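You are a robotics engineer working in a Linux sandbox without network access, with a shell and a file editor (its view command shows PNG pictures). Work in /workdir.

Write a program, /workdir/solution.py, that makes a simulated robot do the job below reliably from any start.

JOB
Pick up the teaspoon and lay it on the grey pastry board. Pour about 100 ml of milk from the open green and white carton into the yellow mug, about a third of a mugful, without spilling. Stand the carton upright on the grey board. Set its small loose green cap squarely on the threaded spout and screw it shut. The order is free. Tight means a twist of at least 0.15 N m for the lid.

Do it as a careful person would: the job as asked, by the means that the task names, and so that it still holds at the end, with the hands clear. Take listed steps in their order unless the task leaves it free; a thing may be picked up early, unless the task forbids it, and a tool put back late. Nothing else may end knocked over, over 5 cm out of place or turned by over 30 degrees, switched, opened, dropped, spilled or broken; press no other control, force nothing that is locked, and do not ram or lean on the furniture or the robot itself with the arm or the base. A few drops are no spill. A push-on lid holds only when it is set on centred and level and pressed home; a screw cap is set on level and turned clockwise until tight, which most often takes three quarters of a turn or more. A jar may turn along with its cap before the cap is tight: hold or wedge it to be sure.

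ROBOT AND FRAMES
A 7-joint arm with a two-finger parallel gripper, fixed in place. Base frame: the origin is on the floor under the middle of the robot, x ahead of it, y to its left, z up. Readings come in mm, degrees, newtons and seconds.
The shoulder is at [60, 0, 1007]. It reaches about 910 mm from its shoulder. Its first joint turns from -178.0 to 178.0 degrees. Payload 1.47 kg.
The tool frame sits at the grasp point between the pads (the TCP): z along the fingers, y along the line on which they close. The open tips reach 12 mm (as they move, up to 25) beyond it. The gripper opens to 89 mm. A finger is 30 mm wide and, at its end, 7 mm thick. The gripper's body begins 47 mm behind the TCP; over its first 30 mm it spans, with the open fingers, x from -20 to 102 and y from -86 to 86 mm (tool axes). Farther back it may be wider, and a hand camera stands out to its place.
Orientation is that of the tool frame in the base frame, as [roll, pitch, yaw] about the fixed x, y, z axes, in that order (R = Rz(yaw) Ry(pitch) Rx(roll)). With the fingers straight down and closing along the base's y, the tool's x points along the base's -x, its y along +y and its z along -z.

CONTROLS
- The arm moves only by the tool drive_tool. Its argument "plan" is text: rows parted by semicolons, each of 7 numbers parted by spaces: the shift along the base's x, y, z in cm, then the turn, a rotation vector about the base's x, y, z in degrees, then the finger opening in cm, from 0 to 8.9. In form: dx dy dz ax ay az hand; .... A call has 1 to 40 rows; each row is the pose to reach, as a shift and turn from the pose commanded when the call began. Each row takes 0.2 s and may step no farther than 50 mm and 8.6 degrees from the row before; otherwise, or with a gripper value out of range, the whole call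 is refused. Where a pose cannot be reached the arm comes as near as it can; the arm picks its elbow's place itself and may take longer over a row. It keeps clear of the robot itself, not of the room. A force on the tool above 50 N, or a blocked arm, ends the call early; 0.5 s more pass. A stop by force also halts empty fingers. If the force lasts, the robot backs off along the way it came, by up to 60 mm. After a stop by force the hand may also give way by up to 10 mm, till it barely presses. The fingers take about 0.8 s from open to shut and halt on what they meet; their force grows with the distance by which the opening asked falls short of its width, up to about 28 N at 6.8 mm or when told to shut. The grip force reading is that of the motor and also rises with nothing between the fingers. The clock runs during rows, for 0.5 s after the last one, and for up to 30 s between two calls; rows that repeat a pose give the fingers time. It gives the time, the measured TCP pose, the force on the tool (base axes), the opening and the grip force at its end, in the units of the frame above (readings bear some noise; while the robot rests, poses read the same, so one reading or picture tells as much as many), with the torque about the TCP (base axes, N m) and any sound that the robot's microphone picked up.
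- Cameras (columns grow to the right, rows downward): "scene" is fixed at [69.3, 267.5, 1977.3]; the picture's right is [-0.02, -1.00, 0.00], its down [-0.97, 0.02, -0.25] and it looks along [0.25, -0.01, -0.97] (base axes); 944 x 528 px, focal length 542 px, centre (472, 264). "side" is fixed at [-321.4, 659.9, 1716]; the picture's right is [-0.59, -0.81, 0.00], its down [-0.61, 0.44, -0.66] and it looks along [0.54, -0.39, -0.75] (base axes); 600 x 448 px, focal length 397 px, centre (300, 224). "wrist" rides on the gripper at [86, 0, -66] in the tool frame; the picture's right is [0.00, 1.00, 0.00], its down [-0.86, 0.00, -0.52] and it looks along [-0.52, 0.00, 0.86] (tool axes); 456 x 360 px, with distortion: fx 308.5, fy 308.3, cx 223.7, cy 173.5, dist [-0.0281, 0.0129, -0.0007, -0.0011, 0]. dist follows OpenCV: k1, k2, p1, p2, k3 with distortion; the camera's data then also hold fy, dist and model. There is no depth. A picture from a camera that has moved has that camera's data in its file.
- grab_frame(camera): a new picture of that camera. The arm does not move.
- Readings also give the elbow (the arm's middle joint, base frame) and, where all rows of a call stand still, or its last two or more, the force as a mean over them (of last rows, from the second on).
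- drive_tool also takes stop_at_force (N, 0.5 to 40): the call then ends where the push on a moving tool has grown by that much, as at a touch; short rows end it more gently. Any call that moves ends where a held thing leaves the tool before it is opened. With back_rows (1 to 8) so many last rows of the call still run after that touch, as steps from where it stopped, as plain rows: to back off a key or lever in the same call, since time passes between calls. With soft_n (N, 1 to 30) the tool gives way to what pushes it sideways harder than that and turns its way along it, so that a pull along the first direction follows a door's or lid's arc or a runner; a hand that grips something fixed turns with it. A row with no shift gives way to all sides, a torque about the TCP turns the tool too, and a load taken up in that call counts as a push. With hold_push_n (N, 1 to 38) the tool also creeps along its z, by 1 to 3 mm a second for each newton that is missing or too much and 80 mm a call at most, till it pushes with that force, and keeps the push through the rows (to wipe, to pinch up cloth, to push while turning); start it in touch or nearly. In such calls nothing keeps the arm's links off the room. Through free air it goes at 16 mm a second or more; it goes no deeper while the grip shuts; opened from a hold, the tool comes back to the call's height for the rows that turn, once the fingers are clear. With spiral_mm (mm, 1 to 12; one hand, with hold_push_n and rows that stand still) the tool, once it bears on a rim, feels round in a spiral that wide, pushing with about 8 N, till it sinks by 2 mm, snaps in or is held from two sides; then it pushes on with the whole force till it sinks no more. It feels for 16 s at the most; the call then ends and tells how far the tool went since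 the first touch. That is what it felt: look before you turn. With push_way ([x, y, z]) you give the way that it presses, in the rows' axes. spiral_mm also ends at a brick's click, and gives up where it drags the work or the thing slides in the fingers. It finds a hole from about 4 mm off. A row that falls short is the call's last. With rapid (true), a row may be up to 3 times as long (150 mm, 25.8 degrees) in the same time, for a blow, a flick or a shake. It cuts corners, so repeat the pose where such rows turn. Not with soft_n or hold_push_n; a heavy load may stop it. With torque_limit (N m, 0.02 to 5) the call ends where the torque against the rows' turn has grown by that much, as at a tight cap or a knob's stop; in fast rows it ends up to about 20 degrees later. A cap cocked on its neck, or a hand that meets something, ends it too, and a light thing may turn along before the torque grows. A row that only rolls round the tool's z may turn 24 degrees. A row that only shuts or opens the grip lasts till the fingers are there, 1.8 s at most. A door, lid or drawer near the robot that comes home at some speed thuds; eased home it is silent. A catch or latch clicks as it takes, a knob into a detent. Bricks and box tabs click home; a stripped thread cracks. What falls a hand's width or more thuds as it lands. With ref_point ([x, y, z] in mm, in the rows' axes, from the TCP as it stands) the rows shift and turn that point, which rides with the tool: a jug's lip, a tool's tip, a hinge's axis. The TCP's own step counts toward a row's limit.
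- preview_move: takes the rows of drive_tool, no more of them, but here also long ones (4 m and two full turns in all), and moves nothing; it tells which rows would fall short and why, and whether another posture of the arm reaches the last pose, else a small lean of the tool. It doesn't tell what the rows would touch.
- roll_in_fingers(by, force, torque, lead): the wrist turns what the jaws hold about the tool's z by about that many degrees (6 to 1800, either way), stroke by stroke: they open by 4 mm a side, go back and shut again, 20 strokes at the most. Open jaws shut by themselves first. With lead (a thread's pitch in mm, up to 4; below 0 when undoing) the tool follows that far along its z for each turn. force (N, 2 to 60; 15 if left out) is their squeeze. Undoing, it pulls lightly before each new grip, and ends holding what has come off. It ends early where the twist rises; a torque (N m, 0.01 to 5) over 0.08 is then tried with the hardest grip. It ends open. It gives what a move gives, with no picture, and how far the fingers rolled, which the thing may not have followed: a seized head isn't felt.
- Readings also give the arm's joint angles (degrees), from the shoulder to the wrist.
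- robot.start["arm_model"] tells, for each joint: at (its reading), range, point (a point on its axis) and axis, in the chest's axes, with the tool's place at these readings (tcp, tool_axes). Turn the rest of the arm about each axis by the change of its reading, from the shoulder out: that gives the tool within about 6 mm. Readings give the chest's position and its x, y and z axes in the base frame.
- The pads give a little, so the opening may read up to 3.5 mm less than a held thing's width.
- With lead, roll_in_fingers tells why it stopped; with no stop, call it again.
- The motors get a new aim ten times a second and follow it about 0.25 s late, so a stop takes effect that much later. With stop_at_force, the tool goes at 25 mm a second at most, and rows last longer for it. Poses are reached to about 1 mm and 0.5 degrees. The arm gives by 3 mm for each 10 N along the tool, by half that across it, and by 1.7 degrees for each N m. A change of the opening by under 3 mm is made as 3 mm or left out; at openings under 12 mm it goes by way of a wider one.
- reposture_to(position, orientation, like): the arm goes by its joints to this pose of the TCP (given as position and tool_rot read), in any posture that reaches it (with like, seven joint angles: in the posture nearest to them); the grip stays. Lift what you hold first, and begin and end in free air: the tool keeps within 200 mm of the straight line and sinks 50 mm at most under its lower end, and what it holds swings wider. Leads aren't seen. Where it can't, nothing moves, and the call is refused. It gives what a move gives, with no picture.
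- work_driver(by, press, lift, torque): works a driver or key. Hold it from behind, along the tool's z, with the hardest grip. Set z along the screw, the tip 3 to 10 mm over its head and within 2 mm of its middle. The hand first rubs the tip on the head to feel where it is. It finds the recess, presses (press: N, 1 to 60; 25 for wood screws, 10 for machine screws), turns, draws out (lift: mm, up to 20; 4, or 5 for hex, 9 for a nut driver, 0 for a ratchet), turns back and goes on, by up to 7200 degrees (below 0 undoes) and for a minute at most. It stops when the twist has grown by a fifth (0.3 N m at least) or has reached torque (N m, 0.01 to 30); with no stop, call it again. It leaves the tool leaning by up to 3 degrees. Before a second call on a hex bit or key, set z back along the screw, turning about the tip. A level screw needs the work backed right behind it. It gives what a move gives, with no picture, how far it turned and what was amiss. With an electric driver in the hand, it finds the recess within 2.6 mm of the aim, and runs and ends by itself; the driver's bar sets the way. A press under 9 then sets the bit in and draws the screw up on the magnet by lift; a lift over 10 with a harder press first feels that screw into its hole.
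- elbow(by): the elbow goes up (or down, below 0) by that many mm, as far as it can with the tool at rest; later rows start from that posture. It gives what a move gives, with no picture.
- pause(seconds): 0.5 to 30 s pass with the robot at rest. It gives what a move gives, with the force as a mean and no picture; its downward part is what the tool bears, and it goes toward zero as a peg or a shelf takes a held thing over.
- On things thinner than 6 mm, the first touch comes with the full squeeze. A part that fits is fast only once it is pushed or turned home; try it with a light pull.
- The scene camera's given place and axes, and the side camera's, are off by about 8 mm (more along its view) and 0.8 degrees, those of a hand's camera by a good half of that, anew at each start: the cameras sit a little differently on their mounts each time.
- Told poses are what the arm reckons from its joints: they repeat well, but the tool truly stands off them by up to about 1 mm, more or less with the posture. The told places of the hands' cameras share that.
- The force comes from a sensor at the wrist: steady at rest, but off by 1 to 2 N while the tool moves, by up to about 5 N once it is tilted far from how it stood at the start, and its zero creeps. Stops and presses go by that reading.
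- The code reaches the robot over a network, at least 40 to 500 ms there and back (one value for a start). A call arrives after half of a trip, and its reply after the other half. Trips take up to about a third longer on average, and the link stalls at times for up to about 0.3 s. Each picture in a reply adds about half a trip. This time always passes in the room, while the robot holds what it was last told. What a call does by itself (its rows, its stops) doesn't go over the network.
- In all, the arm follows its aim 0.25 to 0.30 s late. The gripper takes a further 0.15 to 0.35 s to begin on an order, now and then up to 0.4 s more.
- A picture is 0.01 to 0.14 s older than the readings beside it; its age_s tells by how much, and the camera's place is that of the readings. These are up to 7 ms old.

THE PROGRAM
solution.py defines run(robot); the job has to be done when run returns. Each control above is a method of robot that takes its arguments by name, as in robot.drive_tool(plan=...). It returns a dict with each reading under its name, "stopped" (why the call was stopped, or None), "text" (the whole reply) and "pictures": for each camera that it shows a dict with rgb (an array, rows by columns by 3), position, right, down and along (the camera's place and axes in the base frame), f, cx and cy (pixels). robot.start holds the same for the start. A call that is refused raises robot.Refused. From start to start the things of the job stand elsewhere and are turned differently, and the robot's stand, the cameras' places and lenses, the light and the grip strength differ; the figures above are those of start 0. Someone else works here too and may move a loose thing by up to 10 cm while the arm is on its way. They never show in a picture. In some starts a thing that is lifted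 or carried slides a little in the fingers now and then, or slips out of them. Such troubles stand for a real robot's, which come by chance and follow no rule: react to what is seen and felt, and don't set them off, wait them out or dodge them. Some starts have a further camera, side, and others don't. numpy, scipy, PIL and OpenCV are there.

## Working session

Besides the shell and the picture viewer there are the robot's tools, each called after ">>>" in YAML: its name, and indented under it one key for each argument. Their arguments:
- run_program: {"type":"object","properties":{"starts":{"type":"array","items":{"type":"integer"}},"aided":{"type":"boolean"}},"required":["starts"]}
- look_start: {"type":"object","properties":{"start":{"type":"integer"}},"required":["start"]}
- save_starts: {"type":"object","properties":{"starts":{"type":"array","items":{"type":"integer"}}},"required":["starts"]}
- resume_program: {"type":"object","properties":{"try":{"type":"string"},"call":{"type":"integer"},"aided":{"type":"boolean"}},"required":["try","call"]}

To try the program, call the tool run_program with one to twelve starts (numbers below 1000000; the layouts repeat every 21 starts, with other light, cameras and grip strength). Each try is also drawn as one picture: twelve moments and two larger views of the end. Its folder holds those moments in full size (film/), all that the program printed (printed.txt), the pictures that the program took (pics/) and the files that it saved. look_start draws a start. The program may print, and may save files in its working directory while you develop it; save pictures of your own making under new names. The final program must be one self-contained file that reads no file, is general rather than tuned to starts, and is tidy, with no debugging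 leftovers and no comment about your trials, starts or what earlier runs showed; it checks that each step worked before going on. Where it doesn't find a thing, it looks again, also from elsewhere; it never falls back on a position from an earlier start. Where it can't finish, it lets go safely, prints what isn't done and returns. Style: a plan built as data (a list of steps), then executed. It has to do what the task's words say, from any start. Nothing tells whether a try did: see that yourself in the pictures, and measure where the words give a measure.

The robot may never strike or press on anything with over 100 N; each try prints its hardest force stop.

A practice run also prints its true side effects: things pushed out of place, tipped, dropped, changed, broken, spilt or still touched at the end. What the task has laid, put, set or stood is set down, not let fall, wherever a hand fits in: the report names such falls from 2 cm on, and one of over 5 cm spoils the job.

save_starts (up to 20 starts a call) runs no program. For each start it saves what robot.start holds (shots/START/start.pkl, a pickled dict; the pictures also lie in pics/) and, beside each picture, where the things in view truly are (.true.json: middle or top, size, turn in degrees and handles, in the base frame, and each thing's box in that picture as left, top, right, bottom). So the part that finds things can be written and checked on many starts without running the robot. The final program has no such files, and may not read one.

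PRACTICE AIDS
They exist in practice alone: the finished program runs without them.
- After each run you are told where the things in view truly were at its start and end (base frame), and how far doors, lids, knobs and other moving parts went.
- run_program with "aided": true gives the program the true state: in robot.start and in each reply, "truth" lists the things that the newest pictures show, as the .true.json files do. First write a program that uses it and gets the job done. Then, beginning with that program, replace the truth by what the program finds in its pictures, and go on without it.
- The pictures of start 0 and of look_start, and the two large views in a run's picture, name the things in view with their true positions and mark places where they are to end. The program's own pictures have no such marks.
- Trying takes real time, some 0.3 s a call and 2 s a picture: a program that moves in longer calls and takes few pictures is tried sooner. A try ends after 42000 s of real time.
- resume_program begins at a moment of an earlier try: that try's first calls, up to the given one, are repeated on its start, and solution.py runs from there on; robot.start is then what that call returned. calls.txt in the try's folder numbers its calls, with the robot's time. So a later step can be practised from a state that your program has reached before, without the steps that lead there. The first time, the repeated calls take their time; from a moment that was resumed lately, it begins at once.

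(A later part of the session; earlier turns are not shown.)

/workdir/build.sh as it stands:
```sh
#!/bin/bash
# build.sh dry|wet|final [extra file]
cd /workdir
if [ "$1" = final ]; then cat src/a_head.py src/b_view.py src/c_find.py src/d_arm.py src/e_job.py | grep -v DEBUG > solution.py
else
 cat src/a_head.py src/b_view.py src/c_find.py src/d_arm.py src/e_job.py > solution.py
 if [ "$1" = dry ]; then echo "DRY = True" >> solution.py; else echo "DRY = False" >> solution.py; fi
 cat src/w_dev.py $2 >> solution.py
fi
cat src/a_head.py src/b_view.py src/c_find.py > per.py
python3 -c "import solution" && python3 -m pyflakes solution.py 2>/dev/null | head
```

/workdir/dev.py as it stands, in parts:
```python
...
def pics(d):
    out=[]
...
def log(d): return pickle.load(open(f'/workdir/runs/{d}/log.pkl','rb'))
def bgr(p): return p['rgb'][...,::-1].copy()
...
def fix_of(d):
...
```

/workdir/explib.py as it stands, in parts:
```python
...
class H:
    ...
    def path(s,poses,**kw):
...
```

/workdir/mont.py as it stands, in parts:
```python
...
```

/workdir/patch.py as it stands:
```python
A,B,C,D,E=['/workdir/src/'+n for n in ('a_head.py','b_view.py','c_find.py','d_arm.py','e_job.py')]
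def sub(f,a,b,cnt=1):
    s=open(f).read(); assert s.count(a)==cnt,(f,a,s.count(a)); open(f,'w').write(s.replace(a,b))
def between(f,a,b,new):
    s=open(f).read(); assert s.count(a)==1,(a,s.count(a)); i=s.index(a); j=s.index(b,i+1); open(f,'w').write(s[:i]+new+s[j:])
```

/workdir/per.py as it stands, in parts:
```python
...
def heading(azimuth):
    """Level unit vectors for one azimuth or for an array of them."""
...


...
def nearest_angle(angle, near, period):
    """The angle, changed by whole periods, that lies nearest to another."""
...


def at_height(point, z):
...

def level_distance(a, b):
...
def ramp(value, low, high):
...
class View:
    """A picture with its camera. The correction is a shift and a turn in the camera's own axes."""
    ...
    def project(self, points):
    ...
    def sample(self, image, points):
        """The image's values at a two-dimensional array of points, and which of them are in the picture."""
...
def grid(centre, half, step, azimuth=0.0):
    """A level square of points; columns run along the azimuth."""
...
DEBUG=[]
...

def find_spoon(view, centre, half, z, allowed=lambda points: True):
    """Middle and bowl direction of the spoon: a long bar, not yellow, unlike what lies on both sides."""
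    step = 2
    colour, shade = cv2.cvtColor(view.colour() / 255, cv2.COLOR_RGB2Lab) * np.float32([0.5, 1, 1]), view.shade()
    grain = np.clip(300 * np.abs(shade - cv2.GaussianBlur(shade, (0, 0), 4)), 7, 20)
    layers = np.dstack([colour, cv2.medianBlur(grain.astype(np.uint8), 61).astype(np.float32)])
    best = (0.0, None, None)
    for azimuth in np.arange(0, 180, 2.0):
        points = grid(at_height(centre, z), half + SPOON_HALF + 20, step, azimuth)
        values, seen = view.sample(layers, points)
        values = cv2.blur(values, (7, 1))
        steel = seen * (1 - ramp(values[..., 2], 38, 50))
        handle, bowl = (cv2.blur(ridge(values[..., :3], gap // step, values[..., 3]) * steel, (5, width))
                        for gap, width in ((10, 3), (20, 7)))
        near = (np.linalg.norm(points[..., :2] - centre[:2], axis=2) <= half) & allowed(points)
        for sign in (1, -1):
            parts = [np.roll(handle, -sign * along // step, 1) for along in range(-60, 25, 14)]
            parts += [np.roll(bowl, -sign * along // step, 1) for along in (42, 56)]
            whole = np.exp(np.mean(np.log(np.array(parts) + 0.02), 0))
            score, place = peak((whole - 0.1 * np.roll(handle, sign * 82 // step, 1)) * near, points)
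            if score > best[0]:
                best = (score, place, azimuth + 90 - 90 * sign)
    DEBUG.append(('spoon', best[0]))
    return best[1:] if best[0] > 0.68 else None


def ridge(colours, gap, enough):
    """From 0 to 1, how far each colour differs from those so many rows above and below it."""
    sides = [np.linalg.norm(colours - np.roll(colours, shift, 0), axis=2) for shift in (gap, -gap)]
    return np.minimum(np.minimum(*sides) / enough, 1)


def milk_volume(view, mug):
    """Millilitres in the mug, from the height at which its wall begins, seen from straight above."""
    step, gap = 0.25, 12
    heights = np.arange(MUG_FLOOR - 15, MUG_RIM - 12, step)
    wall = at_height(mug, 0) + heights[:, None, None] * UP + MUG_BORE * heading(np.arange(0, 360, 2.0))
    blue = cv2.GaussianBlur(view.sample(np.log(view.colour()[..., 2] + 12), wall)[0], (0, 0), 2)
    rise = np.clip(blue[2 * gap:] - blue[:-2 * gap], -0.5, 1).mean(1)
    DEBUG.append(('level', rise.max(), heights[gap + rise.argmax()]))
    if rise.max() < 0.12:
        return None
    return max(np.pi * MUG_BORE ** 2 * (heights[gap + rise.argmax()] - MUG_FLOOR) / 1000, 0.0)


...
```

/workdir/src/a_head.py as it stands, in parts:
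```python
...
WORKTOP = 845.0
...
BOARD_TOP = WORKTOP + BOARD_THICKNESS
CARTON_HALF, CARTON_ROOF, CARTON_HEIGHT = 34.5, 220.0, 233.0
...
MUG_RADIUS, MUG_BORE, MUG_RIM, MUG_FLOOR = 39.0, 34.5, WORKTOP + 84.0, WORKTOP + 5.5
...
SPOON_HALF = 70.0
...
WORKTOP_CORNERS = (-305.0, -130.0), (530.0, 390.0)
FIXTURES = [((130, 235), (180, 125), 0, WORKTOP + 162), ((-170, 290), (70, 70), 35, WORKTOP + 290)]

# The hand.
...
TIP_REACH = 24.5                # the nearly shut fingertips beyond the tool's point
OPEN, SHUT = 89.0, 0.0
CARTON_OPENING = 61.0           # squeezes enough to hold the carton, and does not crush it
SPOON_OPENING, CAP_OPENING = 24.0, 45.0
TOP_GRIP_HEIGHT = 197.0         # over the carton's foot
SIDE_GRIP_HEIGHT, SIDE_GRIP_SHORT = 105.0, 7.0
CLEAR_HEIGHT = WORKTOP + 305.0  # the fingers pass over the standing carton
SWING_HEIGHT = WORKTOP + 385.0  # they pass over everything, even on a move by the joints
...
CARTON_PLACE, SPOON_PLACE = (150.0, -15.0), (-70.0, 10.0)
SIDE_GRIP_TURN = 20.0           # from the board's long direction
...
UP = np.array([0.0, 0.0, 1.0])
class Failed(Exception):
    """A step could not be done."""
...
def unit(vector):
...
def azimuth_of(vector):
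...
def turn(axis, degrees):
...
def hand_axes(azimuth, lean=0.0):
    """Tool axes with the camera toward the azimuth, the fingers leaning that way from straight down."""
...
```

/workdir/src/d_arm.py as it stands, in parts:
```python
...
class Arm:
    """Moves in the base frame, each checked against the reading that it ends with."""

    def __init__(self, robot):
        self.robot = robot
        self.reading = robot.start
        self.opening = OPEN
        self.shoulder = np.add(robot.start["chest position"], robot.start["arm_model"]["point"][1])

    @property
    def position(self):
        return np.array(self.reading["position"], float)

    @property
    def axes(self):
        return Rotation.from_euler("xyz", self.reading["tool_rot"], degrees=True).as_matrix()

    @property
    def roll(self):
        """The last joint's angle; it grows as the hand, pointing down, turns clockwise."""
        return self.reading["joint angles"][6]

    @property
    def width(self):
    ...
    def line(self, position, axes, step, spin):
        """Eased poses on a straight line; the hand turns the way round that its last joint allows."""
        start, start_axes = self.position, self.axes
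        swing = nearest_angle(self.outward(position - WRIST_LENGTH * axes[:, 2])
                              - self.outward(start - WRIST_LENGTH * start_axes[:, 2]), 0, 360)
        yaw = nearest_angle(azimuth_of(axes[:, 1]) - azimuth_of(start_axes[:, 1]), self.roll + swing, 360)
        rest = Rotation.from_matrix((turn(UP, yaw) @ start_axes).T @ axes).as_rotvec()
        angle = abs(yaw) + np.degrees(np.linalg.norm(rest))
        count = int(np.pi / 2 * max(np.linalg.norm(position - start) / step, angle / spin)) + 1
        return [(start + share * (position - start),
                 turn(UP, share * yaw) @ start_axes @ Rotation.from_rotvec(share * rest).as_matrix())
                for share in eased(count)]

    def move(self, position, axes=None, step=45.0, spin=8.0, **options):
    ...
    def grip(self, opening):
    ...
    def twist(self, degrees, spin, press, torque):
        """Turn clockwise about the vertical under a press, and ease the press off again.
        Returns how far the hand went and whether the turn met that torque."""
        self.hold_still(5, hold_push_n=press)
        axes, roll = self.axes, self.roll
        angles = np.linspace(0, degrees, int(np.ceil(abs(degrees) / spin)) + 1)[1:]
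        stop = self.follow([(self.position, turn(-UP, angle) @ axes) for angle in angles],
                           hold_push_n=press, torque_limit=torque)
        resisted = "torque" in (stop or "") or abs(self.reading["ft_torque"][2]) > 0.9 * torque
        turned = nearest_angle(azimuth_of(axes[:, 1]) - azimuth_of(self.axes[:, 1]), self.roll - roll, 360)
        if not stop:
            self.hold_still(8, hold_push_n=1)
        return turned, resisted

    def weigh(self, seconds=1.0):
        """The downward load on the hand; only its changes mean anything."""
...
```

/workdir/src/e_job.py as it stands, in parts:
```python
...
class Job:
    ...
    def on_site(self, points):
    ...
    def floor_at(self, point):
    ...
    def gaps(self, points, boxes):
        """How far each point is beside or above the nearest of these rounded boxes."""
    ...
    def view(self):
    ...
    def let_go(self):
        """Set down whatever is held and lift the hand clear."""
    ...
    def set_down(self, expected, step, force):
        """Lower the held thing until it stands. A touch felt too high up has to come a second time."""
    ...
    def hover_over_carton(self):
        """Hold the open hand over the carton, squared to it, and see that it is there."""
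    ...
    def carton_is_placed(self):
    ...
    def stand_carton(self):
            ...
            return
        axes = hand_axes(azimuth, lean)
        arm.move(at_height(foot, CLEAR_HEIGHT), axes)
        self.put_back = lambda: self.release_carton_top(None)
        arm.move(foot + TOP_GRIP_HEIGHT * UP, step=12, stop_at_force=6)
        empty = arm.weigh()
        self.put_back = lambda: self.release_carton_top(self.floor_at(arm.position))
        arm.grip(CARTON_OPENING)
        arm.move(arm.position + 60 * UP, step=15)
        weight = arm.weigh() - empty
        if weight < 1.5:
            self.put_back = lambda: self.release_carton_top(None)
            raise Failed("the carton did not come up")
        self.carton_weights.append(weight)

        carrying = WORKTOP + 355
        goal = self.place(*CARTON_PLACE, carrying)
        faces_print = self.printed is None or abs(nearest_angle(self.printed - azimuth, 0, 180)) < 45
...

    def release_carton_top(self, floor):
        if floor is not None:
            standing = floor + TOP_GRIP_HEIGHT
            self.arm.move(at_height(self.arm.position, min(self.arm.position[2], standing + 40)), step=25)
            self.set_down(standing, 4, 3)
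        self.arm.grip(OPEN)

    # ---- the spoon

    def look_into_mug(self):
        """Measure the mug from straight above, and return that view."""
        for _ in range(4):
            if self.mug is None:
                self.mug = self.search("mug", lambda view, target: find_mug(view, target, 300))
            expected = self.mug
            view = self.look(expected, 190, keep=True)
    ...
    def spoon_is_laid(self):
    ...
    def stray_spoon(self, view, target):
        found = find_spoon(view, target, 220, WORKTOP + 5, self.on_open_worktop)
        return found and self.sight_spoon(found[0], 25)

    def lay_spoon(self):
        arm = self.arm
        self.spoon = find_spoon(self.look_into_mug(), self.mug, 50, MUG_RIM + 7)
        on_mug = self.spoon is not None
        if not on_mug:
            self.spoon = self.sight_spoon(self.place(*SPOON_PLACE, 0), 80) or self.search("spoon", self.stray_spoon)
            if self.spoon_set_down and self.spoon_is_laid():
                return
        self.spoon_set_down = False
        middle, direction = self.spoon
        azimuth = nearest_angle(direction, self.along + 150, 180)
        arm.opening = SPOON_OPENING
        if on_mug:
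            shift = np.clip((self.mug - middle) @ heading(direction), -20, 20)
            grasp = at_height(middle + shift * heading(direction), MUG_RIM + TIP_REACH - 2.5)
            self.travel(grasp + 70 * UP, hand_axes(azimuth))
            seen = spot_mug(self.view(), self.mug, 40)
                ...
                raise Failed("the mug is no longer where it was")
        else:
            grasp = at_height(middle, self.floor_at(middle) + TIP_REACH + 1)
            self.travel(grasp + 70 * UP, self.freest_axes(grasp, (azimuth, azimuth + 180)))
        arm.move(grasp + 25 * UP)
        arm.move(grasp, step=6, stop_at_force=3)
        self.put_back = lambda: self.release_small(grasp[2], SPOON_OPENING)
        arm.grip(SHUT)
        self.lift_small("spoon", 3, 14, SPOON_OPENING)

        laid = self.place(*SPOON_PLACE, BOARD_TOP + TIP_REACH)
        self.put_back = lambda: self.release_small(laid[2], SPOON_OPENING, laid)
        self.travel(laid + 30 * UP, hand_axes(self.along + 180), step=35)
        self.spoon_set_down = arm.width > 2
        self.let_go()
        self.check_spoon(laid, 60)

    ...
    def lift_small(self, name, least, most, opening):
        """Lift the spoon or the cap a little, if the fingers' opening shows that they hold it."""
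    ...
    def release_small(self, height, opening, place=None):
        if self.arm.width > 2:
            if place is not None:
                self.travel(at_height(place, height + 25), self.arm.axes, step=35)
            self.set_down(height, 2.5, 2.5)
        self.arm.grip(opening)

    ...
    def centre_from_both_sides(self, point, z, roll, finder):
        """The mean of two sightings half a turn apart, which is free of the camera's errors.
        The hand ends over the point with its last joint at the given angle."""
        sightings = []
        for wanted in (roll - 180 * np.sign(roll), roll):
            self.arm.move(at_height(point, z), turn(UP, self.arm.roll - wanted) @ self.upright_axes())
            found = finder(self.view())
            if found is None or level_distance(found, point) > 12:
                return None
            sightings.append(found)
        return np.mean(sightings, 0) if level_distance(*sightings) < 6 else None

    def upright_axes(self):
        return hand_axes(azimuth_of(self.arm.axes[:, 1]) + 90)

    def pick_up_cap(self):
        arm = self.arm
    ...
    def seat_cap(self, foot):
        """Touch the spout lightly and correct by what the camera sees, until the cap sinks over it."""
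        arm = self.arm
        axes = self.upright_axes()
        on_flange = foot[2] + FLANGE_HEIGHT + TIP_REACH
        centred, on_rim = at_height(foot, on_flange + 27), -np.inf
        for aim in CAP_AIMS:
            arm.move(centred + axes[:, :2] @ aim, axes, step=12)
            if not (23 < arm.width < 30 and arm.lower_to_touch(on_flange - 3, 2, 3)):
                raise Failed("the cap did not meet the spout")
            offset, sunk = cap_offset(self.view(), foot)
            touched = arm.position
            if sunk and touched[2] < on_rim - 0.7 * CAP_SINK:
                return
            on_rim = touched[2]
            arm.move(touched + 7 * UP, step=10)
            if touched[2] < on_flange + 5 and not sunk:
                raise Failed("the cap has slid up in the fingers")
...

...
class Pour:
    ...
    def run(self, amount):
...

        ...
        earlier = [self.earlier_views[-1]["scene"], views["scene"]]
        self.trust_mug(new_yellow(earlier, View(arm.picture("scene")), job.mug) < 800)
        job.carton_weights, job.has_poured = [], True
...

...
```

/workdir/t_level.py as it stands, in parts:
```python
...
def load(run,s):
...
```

View /workdir/v/a.png

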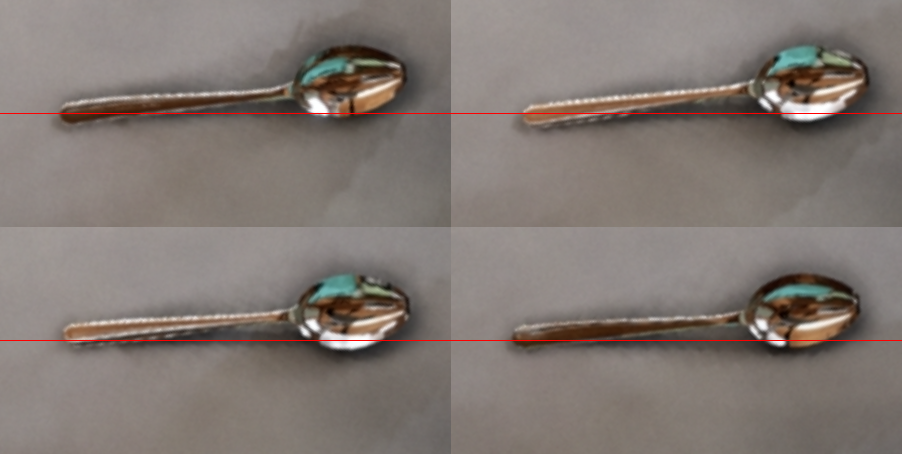

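```bash
cd /workdir; cat > t_sp4.py <<'E'
from dev import *
import per, sys, os
from multiprocessing import Pool
def cache(d):
    try: P=pics(d); fix=fix_of(d)
    except Exception as e: return []
    if fix is None: return []
    return [(d,p,fix) for p in P if p['cam']=='wrist' and 'teaspoon' in p['truth'] and ('look_into_mug' in p['tag'] or 'sight_spoon' in p['tag'])]
def work(a):
    d,p,fix=a
    T=p['truth']; s=T['teaspoon']; c=np.array(s['centre'])
    v=per.View(p,fix); del per.DEBUG[:]
    if 'look_into_mug' in p['tag']:
        m=per.at_height(np.array(T['mug']['centre'])-19.5*per.heading(T['mug']['yaw']),929)
        r=per.find_spoon(v,m,50,936); sc=per.DEBUG[-1][1]
        kind='on' if per.level_distance(c,m)<40 and c[2]>920 else 'off'
    else:
        r=per.find_spoon(v,per.at_height(c,857),40,857); sc=per.DEBUG[-1][1]; kind='flat'
    e=None
    if r and kind!='off':
        dd=r[0]-c; e=(dd@per.heading(s['yaw']),dd@per.heading(s['yaw']+90),per.nearest_angle(r[1]-s['yaw'],0,180),abs(per.nearest_angle(r[1]-s['yaw'],0,360))>90)
    return (d,p['n'],kind,sc,e)
if __name__=='__main__':
    if not os.path.exists('v/spdata.pkl'):
        R=[os.path.basename(d) for d in sorted(glob.glob('runs/02[0345]_start*')+glob.glob('runs/015_start*')) if os.path.isdir(d)]
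        with Pool(2) as pool: pickle.dump(sum(pool.map(cache,R),[]),open('v/spdata.pkl','wb'))
    D=pickle.load(open('v/spdata.pkl','rb'))
    with Pool(2) as pool: res=pool.map(work,D)
    pickle.dump(res,open('v/sp3.pkl','wb'))
    for k in ('on','off','flat'):
        s=np.array([r[3] for r in res if r[2]==k]); print(k,len(s),np.round(np.sort(s),2).tolist()[:8],np.round(np.sort(s),2).tolist()[-8:])
        E=np.array([r[4] for r in res if r[2]==k and r[4]],float)
        if len(E): print(' mean',E.mean(0),'sd',E.std(0),'max',np.abs(E).max(0),'flips',E[:,3].sum())
E
python3 - <<'E'
from patch import *
sub(C,'''    return np.minimum(np.minimum(*sides) / enough, 1)
''','''    return np.interp(np.minimum(*sides) / enough, [0, 1, 4], [0, 0.85, 1]).astype(np.float32)
''')
E
./build.sh dry; time python3 t_sp4.py
```

```text
on 54 [0.69, 0.7, 0.7, 0.72, 0.72, 0.72, 0.72, 0.73] [0.8, 0.8, 0.8, 0.8, 0.8, 0.8, 0.81, 0.81]
 mean [ 1.2 -0.1  0.6  0. ] sd [1.3 1.1 0.9 0. ] max [4.3 2.7 3.  0. ] flips 0.0
off 136 [0.42, 0.42, 0.43, 0.43, 0.43, 0.44, 0.44, 0.44] [0.57, 0.57, 0.57, 0.57, 0.58, 0.58, 0.61, 0.62]
flat 106 [0.68, 0.7, 0.7, 0.71, 0.72, 0.72, 0.72, 0.72] [0.83, 0.83, 0.83, 0.83, 0.84, 0.85, 0.86, 0.86]
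 mean [-4.   0.4  0.8  0. ] sd [2.1 2.  2.6 0.1] max [8.1 6.  8.  1. ] flips 1.0
real	2m26.819s
user	4m33.018s
sys	0m3.386s
```

```bash
cd /workdir; python3 - <<'E'
from patch import *
between(C,'def ridge(','def milk_volume','''def ridge(colours, gap, enough):
    """From 0 to 1, how far each colour differs from those so many rows above and below it;
    a little less where those two differ from each other."""
    above, below = (np.roll(colours, shift, 0) for shift in (gap, -gap))
    up, down, across = (np.linalg.norm(a - b, axis=2) / enough
                        for a, b in ((colours, above), (colours, below), (above, below)))
    return np.minimum(np.minimum(up, down), 1) * (1 - 0.2 * ramp(across, 0.5, 2.5))


''')
sub(C,"best[0] > 0.68","best[0] > 0.4")
E
./build.sh dry; time python3 t_sp4.py
```

```text
on 54 [0.8, 0.81, 0.81, 0.83, 0.83, 0.83, 0.84, 0.84] [0.92, 0.92, 0.93, 0.93, 0.93, 0.93, 0.93, 0.94]
 mean [ 1.3 -0.1  0.7  0. ] sd [1.3 1.  0.9 0. ] max [4.3 2.7 3.  0. ] flips 0.0
off 136 [0.41, 0.43, 0.43, 0.43, 0.44, 0.44, 0.44, 0.44] [0.59, 0.6, 0.6, 0.61, 0.61, 0.62, 0.64, 0.66]
flat 106 [0.77, 0.78, 0.79, 0.79, 0.79, 0.8, 0.81, 0.81] [0.91, 0.91, 0.91, 0.91, 0.91, 0.92, 0.92, 0.93]
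 mean [-3.9  0.8  0.2  0. ] sd [2.1 2.1 2.8 0.1] max [8.1 7.5 8.  1. ] flips 1.0
real	1m31.887s
user	2m56.294s
sys	0m0.440s
```

```bash
cd /workdir; python3 - <<'E'
from patch import *
sub(C,"    return best[1:] if best[0] > 0.4 else None\n","""    return straightened(view, colour, *best[1:]) if best[0] > 0.4 else None


def straightened(view, colour, middle, azimuth):
    \"\"\"The spoon's line, drawn through those parts of its handle and bowl that stand out most.\"\"\"
    points = grid(middle, 62, 1, azimuth)[37:-37]
    ends = []
    for columns, width in ((slice(0, 35), 9), (slice(100, 125), 25)):
        values = view.sample(colour, points[:, columns])[0]
        unlike = np.minimum(np.linalg.norm(values - np.median(values[np.r_[:7, -7:0]], (0, 1)), axis=2), 25)
        ends.append(points[16 + cv2.blur(unlike, (1, width)).mean(1)[16:-16].argmax(), columns].mean(0))
    return ends[0] + 45 * unit(ends[1] - ends[0]), azimuth_of(ends[1] - ends[0])
""")
E
./build.sh dry; time python3 t_sp4.py
```

```text
on 54 [0.8, 0.81, 0.81, 0.83, 0.83, 0.83, 0.84, 0.84] [0.92, 0.92, 0.93, 0.93, 0.93, 0.93, 0.93, 0.94]
 mean [1.3 0.  0.8 0. ] sd [1.3 0.8 0.4 0. ] max [4.3 2.  1.6 0. ] flips 0.0
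off 136 [0.41, 0.43, 0.43, 0.43, 0.44, 0.44, 0.44, 0.44] [0.59, 0.6, 0.6, 0.61, 0.61, 0.62, 0.64, 0.66]
flat 106 [0.77, 0.78, 0.79, 0.79, 0.79, 0.8, 0.81, 0.81] [0.91, 0.91, 0.91, 0.91, 0.91, 0.92, 0.92, 0.93]
 mean [-3.9  1.   0.1  0. ] sd [2.1 1.1 0.9 0.1] max [8.1 6.9 3.  1. ] flips 1.0
real	1m35.917s
user	2m54.531s
sys	0m0.588s
```

```bash
cd /workdir; python3 - <<'E'
from dev import *
import per
L=log('025_start33'); T={}
for l in L:
    for t in l['r'].get('truth') or []: T.setdefault(t['name'],t)
for k,t in T.items(): print({a:b for a,b in t.items() if a not in('box',)})
ims=[]
for d in ('023_start12','023_start5'):
    P=pics(d); fix=fix_of(d)
    p=[p for p in P if 'survey' in p['tag']][1]; v=per.View(p,fix); T=p['truth']
    a=T['mug']['yaw']; b=np.array(T['pastry board']['centre'])
    im=bgr(p); im=cv2.resize(im,None,fx=2,fy=2)
    pl=lambda u,w,z: per.at_height(b+u*per.heading(a)+w*per.heading(a+90),z)
    for z in (845,1005):
        q=v.project(np.array([pl(-50,140,z),pl(310,140,z),pl(310,360,z)]))*2+0.5
        cv2.polylines(im,[q.astype(np.int32)],False,(0,0,255),1)
    ims.append(im)
cv2.imwrite('v/a.png',np.hstack(ims))
E
```

```text
{'name': 'teaspoon', 'centre': [597.0, 174.0, 935.0], 'size': [140.0, 29.0, 14.0], 'yaw': -45.0, 'tilt': 1, 'foot_top_z': [926.0, 943.0], 'handles': [[583.0, 187.0, 934.0]]}
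{'name': 'pastry board', 'centre': [240.0, 446.0, 848.0], 'size': [500.0, 250.0, 7.0], 'yaw': -45.0, 'tilt': 0, 'foot_top_z': [845.0, 852.0]}
{'name': 'milk carton', 'centre': [624.0, 292.0, 961.0], 'size': [69.0, 69.0, 233.0], 'yaw': -166.0, 'tilt': 0, 'foot_top_z': [845.0, 1078.0]}
{'name': 'mug', 'centre': [611.0, 160.0, 887.0], 'size': [117.0, 78.0, 84.0], 'yaw': -45.0, 'tilt': 0, 'foot_top_z': [845.0, 929.0], 'handles': [[647.0, 124.0, 893.0]]}
{'name': 'bread box lid', 'centre': [509.0, 530.0, 983.0], 'handles': [[411.0, 432.0, 980.0]], 'moves': 'turns', 'axis': [-0.71, 0.71, 0.0], 'pivot': [569.0, 591.0, 962.0], 'now': -0.0, 'shut_open': [0.0, 92.0]}
{'name': 'oil bottle', 'centre': [326.0, 685.0, 989.0], 'size': [94.0, 94.0, 288.0], 'yaw': -53.0, 'tilt': 0, 'foot_top_z': [845.0, 1133.0]}
{'name': 'lid', 'centre': [474.0, 92.0, 850.0], 'size': [27.0, 27.0, 11.0], 'yaw': -45.0, 'tilt': 0, 'foot_top_z': [845.0, 856.0]}
{'name': 'bread box', 'centre': [509.0, 531.0, 902.0], 'size': [360.0, 220.0, 115.0], 'yaw': -45.0, 'tilt': 0, 'foot_top_z': [845.0, 960.0]}
{'name': 'slice of bread', 'centre': [551.0, 487.0, 856.0], 'corners': [[619.0, 490.0, 859.0], [546.0, 555.0, 856.0], [483.0, 474.0, 860.0], [553.0, 419.0, 859.0]], 'top_z': 862.0}
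{'name': 'wine cart drawer', 'centre': [404.0, 375.0, 754.0], 'handles': [[235.0, 203.0, 790.0]], 'moves': 'slides', 'axis': [-0.71, -0.71, 0.0], 'now': 0.0, 'shut_open': [0.0, 328.0]}
{'name': 'butter dish', 'centre': [217.0, 772.0, 862.0], 'size': [170.0, 70.0, 35.0], 'yaw': -45.0, 'tilt': 0, 'foot_top_z': [845.0, 880.0]}
{'name': 'recipe stand', 'centre': [371.0, 838.0, 930.0], 'size': [240.0, 40.0, 170.0], 'yaw': -45.0, 'tilt': 0, 'foot_top_z': [845.0, 1015.0]}
{'name': 'snowman towel', 'centre': [153.0, 281.0, 618.0], 'corners': [[116.0, 390.0, 530.0], [55.0, 361.0, 580.0], [228.0, 192.0, 474.0], [250.0, 213.0, 474.0]], 'top_z': 807.0, 'own_corners': [[64.0, 361.0, 397.0], [234.0, 196.0, 414.0], [250.0, 213.0, 474.0], [112.0, 389.0, 501.0]], 'lies_open': 0.09}
{'name': 'wine bottle', 'centre': [203.0, 513.0, 501.0], 'size': [74.0, 74.0, 298.0], 'yaw': -45.0, 'tilt': 90, 'foot_top_z': [459.0, 544.0]}
{'name': 'cider bottle', 'centre': [272.0, 444.0, 501.0], 'size': [74.0, 74.0, 298.0], 'yaw': -45.0, 'tilt': 90, 'foot_top_z': [459.0, 544.0]}
```

View /workdir/v/a.png

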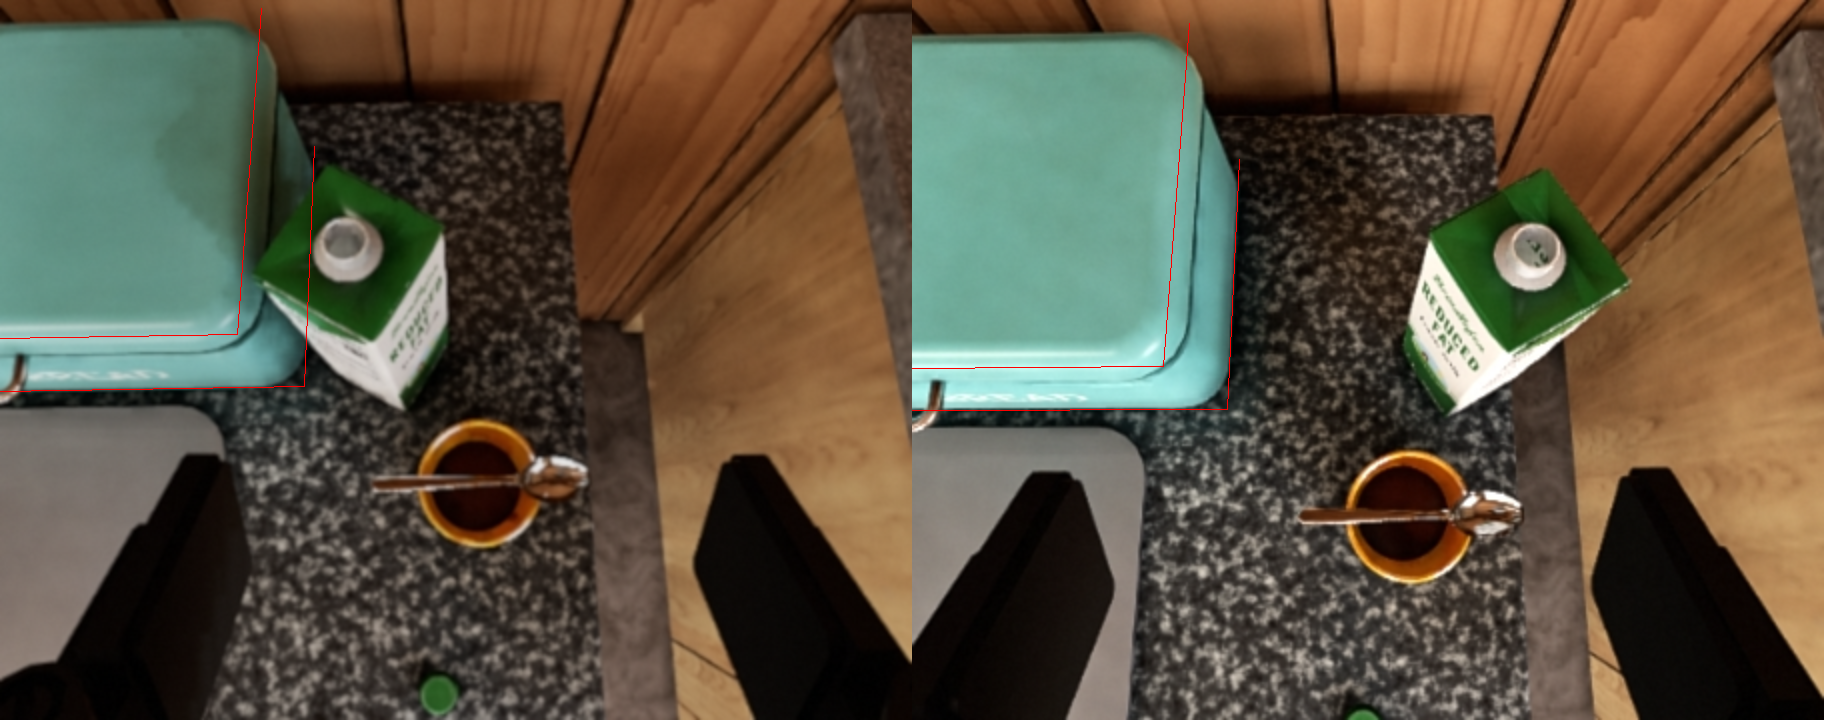

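```bash
cd /workdir; python3 - <<'E'
from dev import *
for d in ('023_start3','024_start23'):
    L=log(d); T={}; on=False; k=0
    for l in L:
        r=l['r']
        for t in r.get('truth') or []: T[t['name']]=t
        if 'lift_carton' in l['stack']: on=True
        if on and 'position' in r:
            c=T['milk carton']
            print(l['n'],'<'.join(l['stack'].split('<')[:3])[:40],np.array(r['position']),'Fz',r['wrist_force'][2],'w',r['gripper_width'],'rel',np.array(c['centre'])-r['position'],c['tilt'],(r['stopped'] or '')[:50],r.get('heard') or '')
            k+=1
            if 'withdraw' in l['stack'] or k>22: break
    print()
E
```

```text
62 move<lift_carton<run [284.  349.7 957. ] Fz 0.2 w 88.7 rel [ 47.  -22.7  11. ] 0  
63 move<lift_carton<run [324.1 330.5 957.1] Fz 0.1 w 88.7 rel [ 6.9 -3.5 10.9] 0  
64 weigh<lift_carton<run [323.8 330.8 957.2] Fz 0.0 w 88.7 rel [ 7.2 -3.8 10.8] 0  
65 hold_still<grip<lift_carton [323.6 331.  957.3] Fz -0.1 w 66.5 rel [ 7.4 -4.  11.7] 0  
67 move<lift_carton<run [ 324.6  330.7 1002.1] Fz -4.0 w 66.5 rel [  9.4  -4.7 -18.1] 0  
68 weigh<lift_carton<run [ 324.6  330.7 1002. ] Fz -4.0 w 66.5 rel [  9.4  -4.7 -18. ] 0  
71 lower_to_touch<set_down<stand_again [324.6 330.5 986.3] Fz -4.0 w 66.5 rel [  9.4  -4.5 -17.3] 0 stopped in row 6: the force on the tool changed by 
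72 lower_to_touch<set_down<stand_again [324.5 330.6 986.2] Fz -3.7 w 66.5 rel [  9.5  -4.6 -17.2] 0 stopped in row 2: the force on the tool changed by 
73 hold_still<grip<withdraw [324.5 330.6 986.2] Fz 0.2 w 88.7 rel [  8.5  -4.6 -18.2] 0  
```

```bash
cd /workdir; python3 - <<'E'
from patch import *
sub(A,'''FIXTURES = [((130, 235), (180, 125), 0, WORKTOP + 162), ((-170, 290), (70, 70), 35, WORKTOP + 290)]
''','''FIXTURES = [((130, 250), (150, 80), 30, WORKTOP + 162), ((130, 130), (60, 20), 0, WORKTOP + 162),
            ((-170, 290), (70, 70), 35, WORKTOP + 290)]
WAY_PAST_BREAD_BOX = (360.0, 90.0), (290.0, 45.0)
''')
sub(A,'''TOP_GRIP_HEIGHT = 197.0         # over the carton's foot
''','''TOP_GRIP_HEIGHT = 197.0         # over the carton's foot
CARRYING_LIFT = 70.0            # low, yet the moving fingers would clear a carton that slipped from them
''')
between(E,'''        arm.move(arm.position + 60 * UP, step=15)
''','''    # ---- the spoon''','''        arm.move(arm.position + CARRYING_LIFT * UP, step=15)
        weight = arm.weigh() - empty
        if weight < 1.5:
            self.put_back = lambda: self.release_carton_top(None)
            raise Failed("the carton did not come up")
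        self.carton_weights.append(weight)

        *way, goal = self.carrying_way(foot)
        faces_print = self.printed is None or abs(nearest_angle(self.printed - azimuth, 0, 180)) < 45
        goal_azimuth = self.along + SIDE_GRIP_TURN + (0 if faces_print else 90)
        self.carton, self.printed = None, None
        for place in way:
            arm.move(place + TOP_GRIP_HEIGHT * UP, step=25)
        arm.move(goal + TOP_GRIP_HEIGHT * UP, hand_axes(goal_azimuth, lean), step=25, spin=6)
        self.let_go()
        self.carton, self.printed = (at_height(goal, BOARD_TOP), goal_azimuth), self.along + SIDE_GRIP_TURN
        self.hover_over_carton()
        if not self.carton_is_placed():
            raise Failed("the carton does not stand where it should")

    def carrying_way(self, foot):
        """The places that the carton's foot passes: straight on, or over the mug and round the bread box."""
        goal = self.place(*CARTON_PLACE, WORKTOP + CARRYING_LIFT)
        if self.mug is not None:
            boxes = FIXTURES + [(self.on_site(self.mug), 0, SPOON_HALF, MUG_RIM + 100)]
            if self.gaps(np.linspace(at_height(foot, goal[2]), goal, 20), boxes).min() > 1.5 * CARTON_HALF:
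                return [goal]
        high = MUG_RIM + 32
        return [at_height(foot, high), *(self.place(*spot, high) for spot in WAY_PAST_BREAD_BOX), goal]

    def release_carton_top(self, floor):
        if floor is not None and self.arm.width > CARTON_OPENING + 1.5:
            standing = floor + TOP_GRIP_HEIGHT
            self.arm.move(at_height(self.arm.position, min(self.arm.position[2], standing + 40)), step=25)
            self.set_down(standing, 4, 3)
        self.arm.grip(OPEN)

''')
E
grep -n "printed" src/e_job.py
```

```text
22:        self.carton = self.printed = self.mug = self.spoon = self.cap = None
180:            self.printed = printed_side(views, *self.carton)
207:        """Take the carton by its top and stand it on the board, a printed face toward the later side grip."""
227:        faces_print = self.printed is None or abs(nearest_angle(self.printed - azimuth, 0, 180)) < 45
229:        self.carton, self.printed = None, None
234:        self.carton, self.printed = (at_height(goal, BOARD_TOP), goal_azimuth), self.along + SIDE_GRIP_TURN
```

```bash
cd /workdir; python3 - <<'E'
from patch import *
between(E,'''        faces_print = self.printed is None or''','''        self.hover_over_carton()
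        if not self.carton_is_placed():''','''        faces_print = abs(nearest_angle(self.printed - azimuth, 0, 180)) < 45
        goal_azimuth = self.along + SIDE_GRIP_TURN + (0 if faces_print else 90)
        try:
            for place in way:
                arm.move(place + TOP_GRIP_HEIGHT * UP, step=25)
            arm.move(goal + TOP_GRIP_HEIGHT * UP, hand_axes(goal_azimuth, lean), step=25, spin=6)
        finally:
            self.carton = at_height(arm.position, self.floor_at(arm.position)), arm.azimuth
            self.printed += arm.azimuth - azimuth
        self.let_go()
''')
sub(E,'''        self.carton = self.printed = self.mug = self.spoon = self.cap = None
        self.spoon_set_down = False
''','''        self.carton = self.mug = self.spoon = self.cap = None
        self.printed = 0.0
        self.spoon_set_down, self.spoon_retakes = False, 0
''')
sub(D,'''    @property
    def roll(self):''','''    @property
    def azimuth(self):
        """The direction toward which the hand's camera stands out."""
        return azimuth_of(self.axes[:, 1]) + 90

    @property
    def roll(self):''')
sub(D,"yaw = nearest_angle(azimuth_of(axes[:, 1]) - azimuth_of(start_axes[:, 1]), self.roll + swing, 360)","yaw = nearest_angle(azimuth_of(axes[:, 1]) + 90 - self.azimuth, self.roll + swing, 360)")
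sub(D,"axes, roll = self.axes, self.roll\n","axes, azimuth, roll = self.axes, self.azimuth, self.roll\n")
sub(D,"nearest_angle(azimuth_of(axes[:, 1]) - azimuth_of(self.axes[:, 1]), self.roll - roll, 360)","nearest_angle(azimuth - self.azimuth, self.roll - roll, 360)")
sub(E,'''    def upright_axes(self):
        return hand_axes(azimuth_of(self.arm.axes[:, 1]) + 90)

''','')
sub(E,"turn(UP, self.arm.roll - wanted) @ self.upright_axes())","hand_axes(self.arm.azimuth + self.arm.roll - wanted))")
sub(E,"axes = self.upright_axes()","axes = hand_axes(arm.azimuth)")
# spoon
sub(C,"def find_spoon(view, centre, half, z, allowed=lambda points: True):","def find_spoon(view, centre, half, z, allowed=lambda points: True, least=0.72):")
sub(C,"if best[0] > 0.4 else None","if best[0] > least else None")
sub(E,"found = find_spoon(view, target, 220, WORKTOP + 5, self.on_open_worktop)","found = find_spoon(view, target, 220, WORKTOP + 5, self.on_open_worktop, least=0.62)")
sub(E,'''            if self.spoon_set_down and self.spoon_is_laid():
                return
''','''            self.spoon_retakes += 1
            if self.spoon_is_laid() and (self.spoon_set_down or self.spoon_retakes > 4):
                return
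''')
sub(E,'self.lift_small("spoon", 3, 14, SPOON_OPENING)','self.lift_small("spoon", EMPTY_WIDTH, 14, SPOON_OPENING)')
sub(E,"self.spoon_set_down = arm.width > 2\n","self.spoon_set_down = arm.width > EMPTY_WIDTH\n")
sub(E,"        if self.arm.width > 2:\n","        if self.arm.width > EMPTY_WIDTH:\n")
sub(A,"OPEN, SHUT = 89.0, 0.0\n","OPEN, SHUT, EMPTY_WIDTH = 89.0, 0.0, 1.5\n")
sub(E,"job.mug) < 800)","job.mug) < 1200)")
E
grep -n "newyellow" runs/025*/printed.txt; cat t_m2.py | head -40; cat t_f4.py | head -50; cat t_f5.py; cat t_f6.py
```

```text
runs/025_start26/printed.txt:3:   newyellow [948.]
runs/025_start26/printed.txt:4:   newyellow [908.]
runs/025_start28/printed.txt:1:   newyellow [676.]
runs/025_start29/printed.txt:1:   newyellow [0.]
runs/025_start33/printed.txt:6:   newyellow [0.]
runs/025_start34/printed.txt:1:   newyellow [0.]
runs/025_start36/printed.txt:1:   newyellow [0.]
runs/025_start36/printed.txt:9:   newyellow [0.]
runs/025_start40/printed.txt:1:   newyellow [108.]
runs/025_start40/printed.txt:15:   newyellow [124.]
from t_level import *
for s in S:
    P=[p for p in pics('023_start%d'%s) if p['cam']=='scene' and 'pour' in p['tag']][-3:]
    m=true_mug(P[-1]); V=[View(p) for p in P]
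    # imitate a moved mug: shift the earlier pictures instead
    out=[]
    for az in range(0,360,60):
        W=[]
        for p in P[:2]:
            q=dict(p); q['position']=np.array(p['position'])-35*heading(az); W.append(View(q))
        out.append(new_yellow(W,V[2],m))
    fix,e,t,o=load('023',s); v=View(t,fix); ve=View(e,fix)
    print(s,new_yellow(V[:2],V[2],m),out,'level',milk_volume(v,find_mug(v,m,20)),milk_volume(ve,find_mug(ve,m,20)))
from dev import *
from scipy.optimize import least_squares
LV={'023':{12:117,20:119,18:128,0:106,1:113,2:132,3:95,5:123,7:99,8:116},'024':{23:155,24:159,25:137,27:133,30:136,31:158,32:142,35:155}}
RUN={'%s_start%d'%(r,s):v for r in LV for s,v in LV[r].items()}
def tilt_of(r):
    R=Rot.from_euler('xyz',r['tool_rot'],degrees=True).as_matrix(); return np.degrees(np.arctan2(np.hypot(*R[:2,0]),R[2,0]))
def data(d):
    L=log(d); i=[k for k,l in enumerate(L) if 'flow' in l['stack']]
    knots=[];R_=[];hold=0;a_prev=None; W=[]
    for l in L[i[0]-6:i[-1]+1]:
        r=l['r']
        if 'position' not in r: continue
        a=tilt_of(r); t=r['clock']
        if l['k']=='drive_tool':
            if a_prev is not None and 'flow' in l['stack']:
                n=l['kw']['plan'].count(';')+1; n=n if hold==0 else min(n,4)
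                knots+=[(t-0.2-0.2*n*0.85,a_prev),(t-0.2-0.2*n*0.15,a)]; hold+=1
        else: R_.append((t-0.25,-r['mean force'][2]*99,hold))
        a_prev=a
    w=[-l['r']['mean force'][2] for l in L[:i[0]] if l['k']=='pause']
    return np.array(knots),np.array(R_),np.diff(w)[::2]
if __name__=='__main__':
  for d,v in RUN.items():
    kn,R,w=data(d); t0=kn[1,0]
    if d[:3]=='024': print(d,v,'w',w.round(2).tolist(),' '.join('[%.1f:%.1f]'%(t-t0,a) for t,a in kn[1::2]),' '.join('%.1f:%.0f'%(t-t0,m-R[0,1]) for t,m,h in R))
    else: print(d,v,'w',w.round(2).tolist())
from t_f4 import *
import sys
def sim(knots,onset,k,p,G,tau=0,dt=0.05):
    ts=np.arange(knots[0,0],knots[-1,0]+1.5,dt); a=np.interp(ts,*knots.T)-onset; V=np.zeros(len(ts)); v=0.; al=a[0]
    for i in range(len(ts)):
        al+=(a[i]-al)*(dt/(tau+dt)); h=al-v/G
        if h>0: v+=dt*k*(h/2)**p
        V[i]=v
    return ts,V
def resid(D,onset,k,p,G,w0,tau=0,sd=1.5):
    kn,R,_=D; ts,V=sim(kn,onset,k,p,G,tau); e=R[:,1]+np.interp(R[:,0],ts,V)-w0
    out=[]
    for h in np.unique(R[:,2]):
        x=e[R[:,2]==h]; out+=list((x-x.mean())/sd)+[x.mean()/13]
    return np.array(out),V[-1]
if __name__=='__main__':
    Ds={d:data(d) for d in RUN}; N=len(Ds)
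    def f(x):
        out=[]
        for i,s in enumerate(RUN):
            r,tot=resid(Ds[s],x[3+3*i],x[0]*np.exp(x[5+3*i]),x[1],x[2],x[4+3*i]); out+=list(r)+[(tot-RUN[s])/3,x[5+3*i]/0.1]
        return np.array(out)
    x0=[6,1.3,29]+sum([[90,Ds[s][1][0,1]+(55 if s[:3]=='024' else 0),0] for s in RUN],[])
    fit=least_squares(f,x0,loss='soft_l1',x_scale=[1,.1,1]+[.1,5,.05]*N,max_nfev=25); x=fit.x
    print(x[:3].round(2).tolist(),'rms',np.sqrt(np.mean(fit.fun**2)))
    for i,s in enumerate(RUN):
        r,tot=resid(Ds[s],x[3+3*i],x[0]*np.exp(x[5+3*i]),x[1],x[2],x[4+3*i])
        g=least_squares(lambda y:np.r_[resid(Ds[s],y[0],x[0]*np.exp(y[2]),x[1],x[2],y[1])[0],y[2]/0.07],[90,x[4+3*i],0],loss='soft_l1',x_scale=[.1,5,.05])
        pred=resid(Ds[s],g.x[0],x[0]*np.exp(g.x[2]),x[1],x[2],g.x[1])[1]
        ff=resid(Ds[s],np.median(x[3::3]),x[0],x[1],x[2],0)[1]
        print(s,'w %.2f onset %.2f k %.2f tot %.0f lv %d rms %.2f | blind onset %.2f k %.2f err %.0f | ff err %.0f'%(Ds[s][2].mean(),x[3+3*i],x[5+3*i],tot,RUN[s],np.sqrt(np.mean(r**2)),g.x[0],g.x[2],pred-RUN[s],ff-RUN[s]))
from t_f4 import *
import solution as S
errs=[]
for d,v in RUN.items():
    L=log(d); i=[k for k,l in enumerate(L) if 'flow' in l['stack']]; w=data(d)[2]
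    prev=[l['r'] for l in L[:i[0]] if 'position' in l['r']][-1]
    on=S.Pour.onset(w.mean()); st=S.Stream(on,prev['clock'],tilt_of(prev)); first=True; tr=[]
    for l in L[i[0]:i[-1]]:
        r=l['r']
        if l['k']=='drive_tool': st.tipped(r['clock'],tilt_of(r),l['kw']['plan'].count(';')+1)
        elif l['k']=='pause': p,q,h=st.weighed(r['clock'],-r['mean force'][2]); tr.append(round(p))
    wait=0.2*(L[i[-1]]['kw']['plan'].count(';')+1-4); est=p+q*(wait+1)
    errs.append(est-v); print(d,'onset0 %.1f est %.0f level %d err %.0f'%(on,est,v,est-v))
errs=np.array(errs); print(errs[:10].mean(),errs[:10].std(),errs[10:].mean(),errs[10:].std())
```

```bash
cd /workdir; ./build.sh dry; python3 t_m2.py 2>&1 | cut -c1-150; cat runs/025_start36/printed.txt runs/025_start40/printed.txt runs/025_start34/printed.txt runs/025_start26/printed.txt| grep -E "flow|milk"
```

```text
12 0.0 [np.float64(2636.0), np.float64(2440.0), np.float64(4368.0), np.float64(3600.0), np.float64(1712.0), np.float64(1296.0)] level 116.852520497976
20 324.0 [np.float64(1576.0), np.float64(3092.0), np.float64(4916.0), np.float64(3352.0), np.float64(1372.0), np.float64(1120.0)] level 118.7221608259
18 0.0 [np.float64(2428.0), np.float64(2200.0), np.float64(2276.0), np.float64(2404.0), np.float64(1912.0), np.float64(1520.0)] level 128.070362465782
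0 332.0 [np.float64(2216.0), np.float64(2892.0), np.float64(5424.0), np.float64(3348.0), np.float64(1240.0), np.float64(1132.0)] level 105.63467853017
1 4.0 [np.float64(1272.0), np.float64(2776.0), np.float64(5160.0), np.float64(3492.0), np.float64(1428.0), np.float64(880.0)] level 113.11323984204135
2 0.0 [np.float64(2088.0), np.float64(2032.0), np.float64(2900.0), np.float64(2288.0), np.float64(1552.0), np.float64(1360.0)] level 131.8096431217176
3 36.0 [np.float64(2592.0), np.float64(2928.0), np.float64(1816.0), np.float64(1356.0), np.float64(1604.0), np.float64(2008.0)] level 94.4168365623650
5 140.0 [np.float64(2772.0), np.float64(4196.0), np.float64(2496.0), np.float64(864.0), np.float64(624.0), np.float64(1140.0)] level 123.3962616458632
7 280.0 [np.float64(1224.0), np.float64(3452.0), np.float64(4184.0), np.float64(2212.0), np.float64(1124.0), np.float64(1168.0)] level 99.090937382284
8 28.0 [np.float64(2356.0), np.float64(2112.0), np.float64(2496.0), np.float64(2836.0), np.float64(1936.0), np.float64(1812.0)] level 115.917700333992
   flow [ 94.2 170.5 311.8  17.4  39.2]
   flow [ 94.2 171.6 290.1  14.1  67.1]
milk in the mug: about 65 ml
pour the milk: there is too little milk in the mug
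   milk [98.  64.5]
milk in the mug: about 67 ml
   milk [64.5 67.3]
   flow [ 94.3 263.8 223.7   6.1  11.5]
   flow [ 94.3 265.  216.8   5.   17. ]
   flow [ 94.3 266.1 210.9   4.4  23. ]
milk in the mug: about 102 ml
   milk [ 98.  101.9]
   flow [ 94.1 180.9 390.1  16.9  41.5]
   flow [ 94.1 182.1 372.2  12.   58.9]
   flow [ 94.1 183.3 361.3   8.7  68.8]
   flow [ 94.1 184.5 349.5   6.9  81. ]
   flow [ 94.1 185.8 341.6   5.5  90.7]
milk in the mug: about 80 ml
pour the milk: there is too little milk in the mug
   milk [98.  80.4]
milk in the mug: about 81 ml
   milk [80.4 81.3]
pour the milk: the mug seems to have been moved
milk in the mug: about 81 ml
   milk [81.3 81.3]
   flow [ 94.2 338.3 331.7   4.5   9.3]
   flow [ 94.2 339.6 328.7   2.9  10.6]
milk in the mug: about 93 ml
   milk [98.  93.5]
   flow [ 93.6 171.1 295.   17.2  35.3]
   flow [ 93.5 172.2 283.1  10.8  42. ]
   flow [ 93.5 173.4 270.3   8.3  55. ]
   flow [ 93.6 174.5 261.4   6.7  64.8]
   flow [ 93.5 177.3 245.5   4.3  81.7]
   flow [ 93.5 178.4 237.6   3.7  89.5]
milk in the mug: about 84 ml
   milk [98.  84.1]
pour the milk: the mug seems to have been moved
   flow [ 93.2 278.  449.5  15.4  37.2]
   flow [ 93.3 279.3 439.6   8.4  38.2]
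   flow [ 93.3 280.6 427.7   6.7  50.4]
   flow [ 93.2 281.9 420.8   5.3  57.5]
   flow [ 93.2 283.6 414.8   4.   62.3]
   flow [ 93.2 284.9 412.8   3.3  62.8]
   flow [ 93.2 286.2 409.9   2.7  62.7]
   flow [ 93.2 287.5 403.9   2.4  65.9]
   flow [ 93.2 289.3 399.    2.   70.7]
   flow [ 94.7 292.2 362.3   5.9  84.3]
   flow [ 94.7 293.4 355.4   4.8  90.7]
milk in the mug: about 109 ml
   milk [ 98.  109.4]
```

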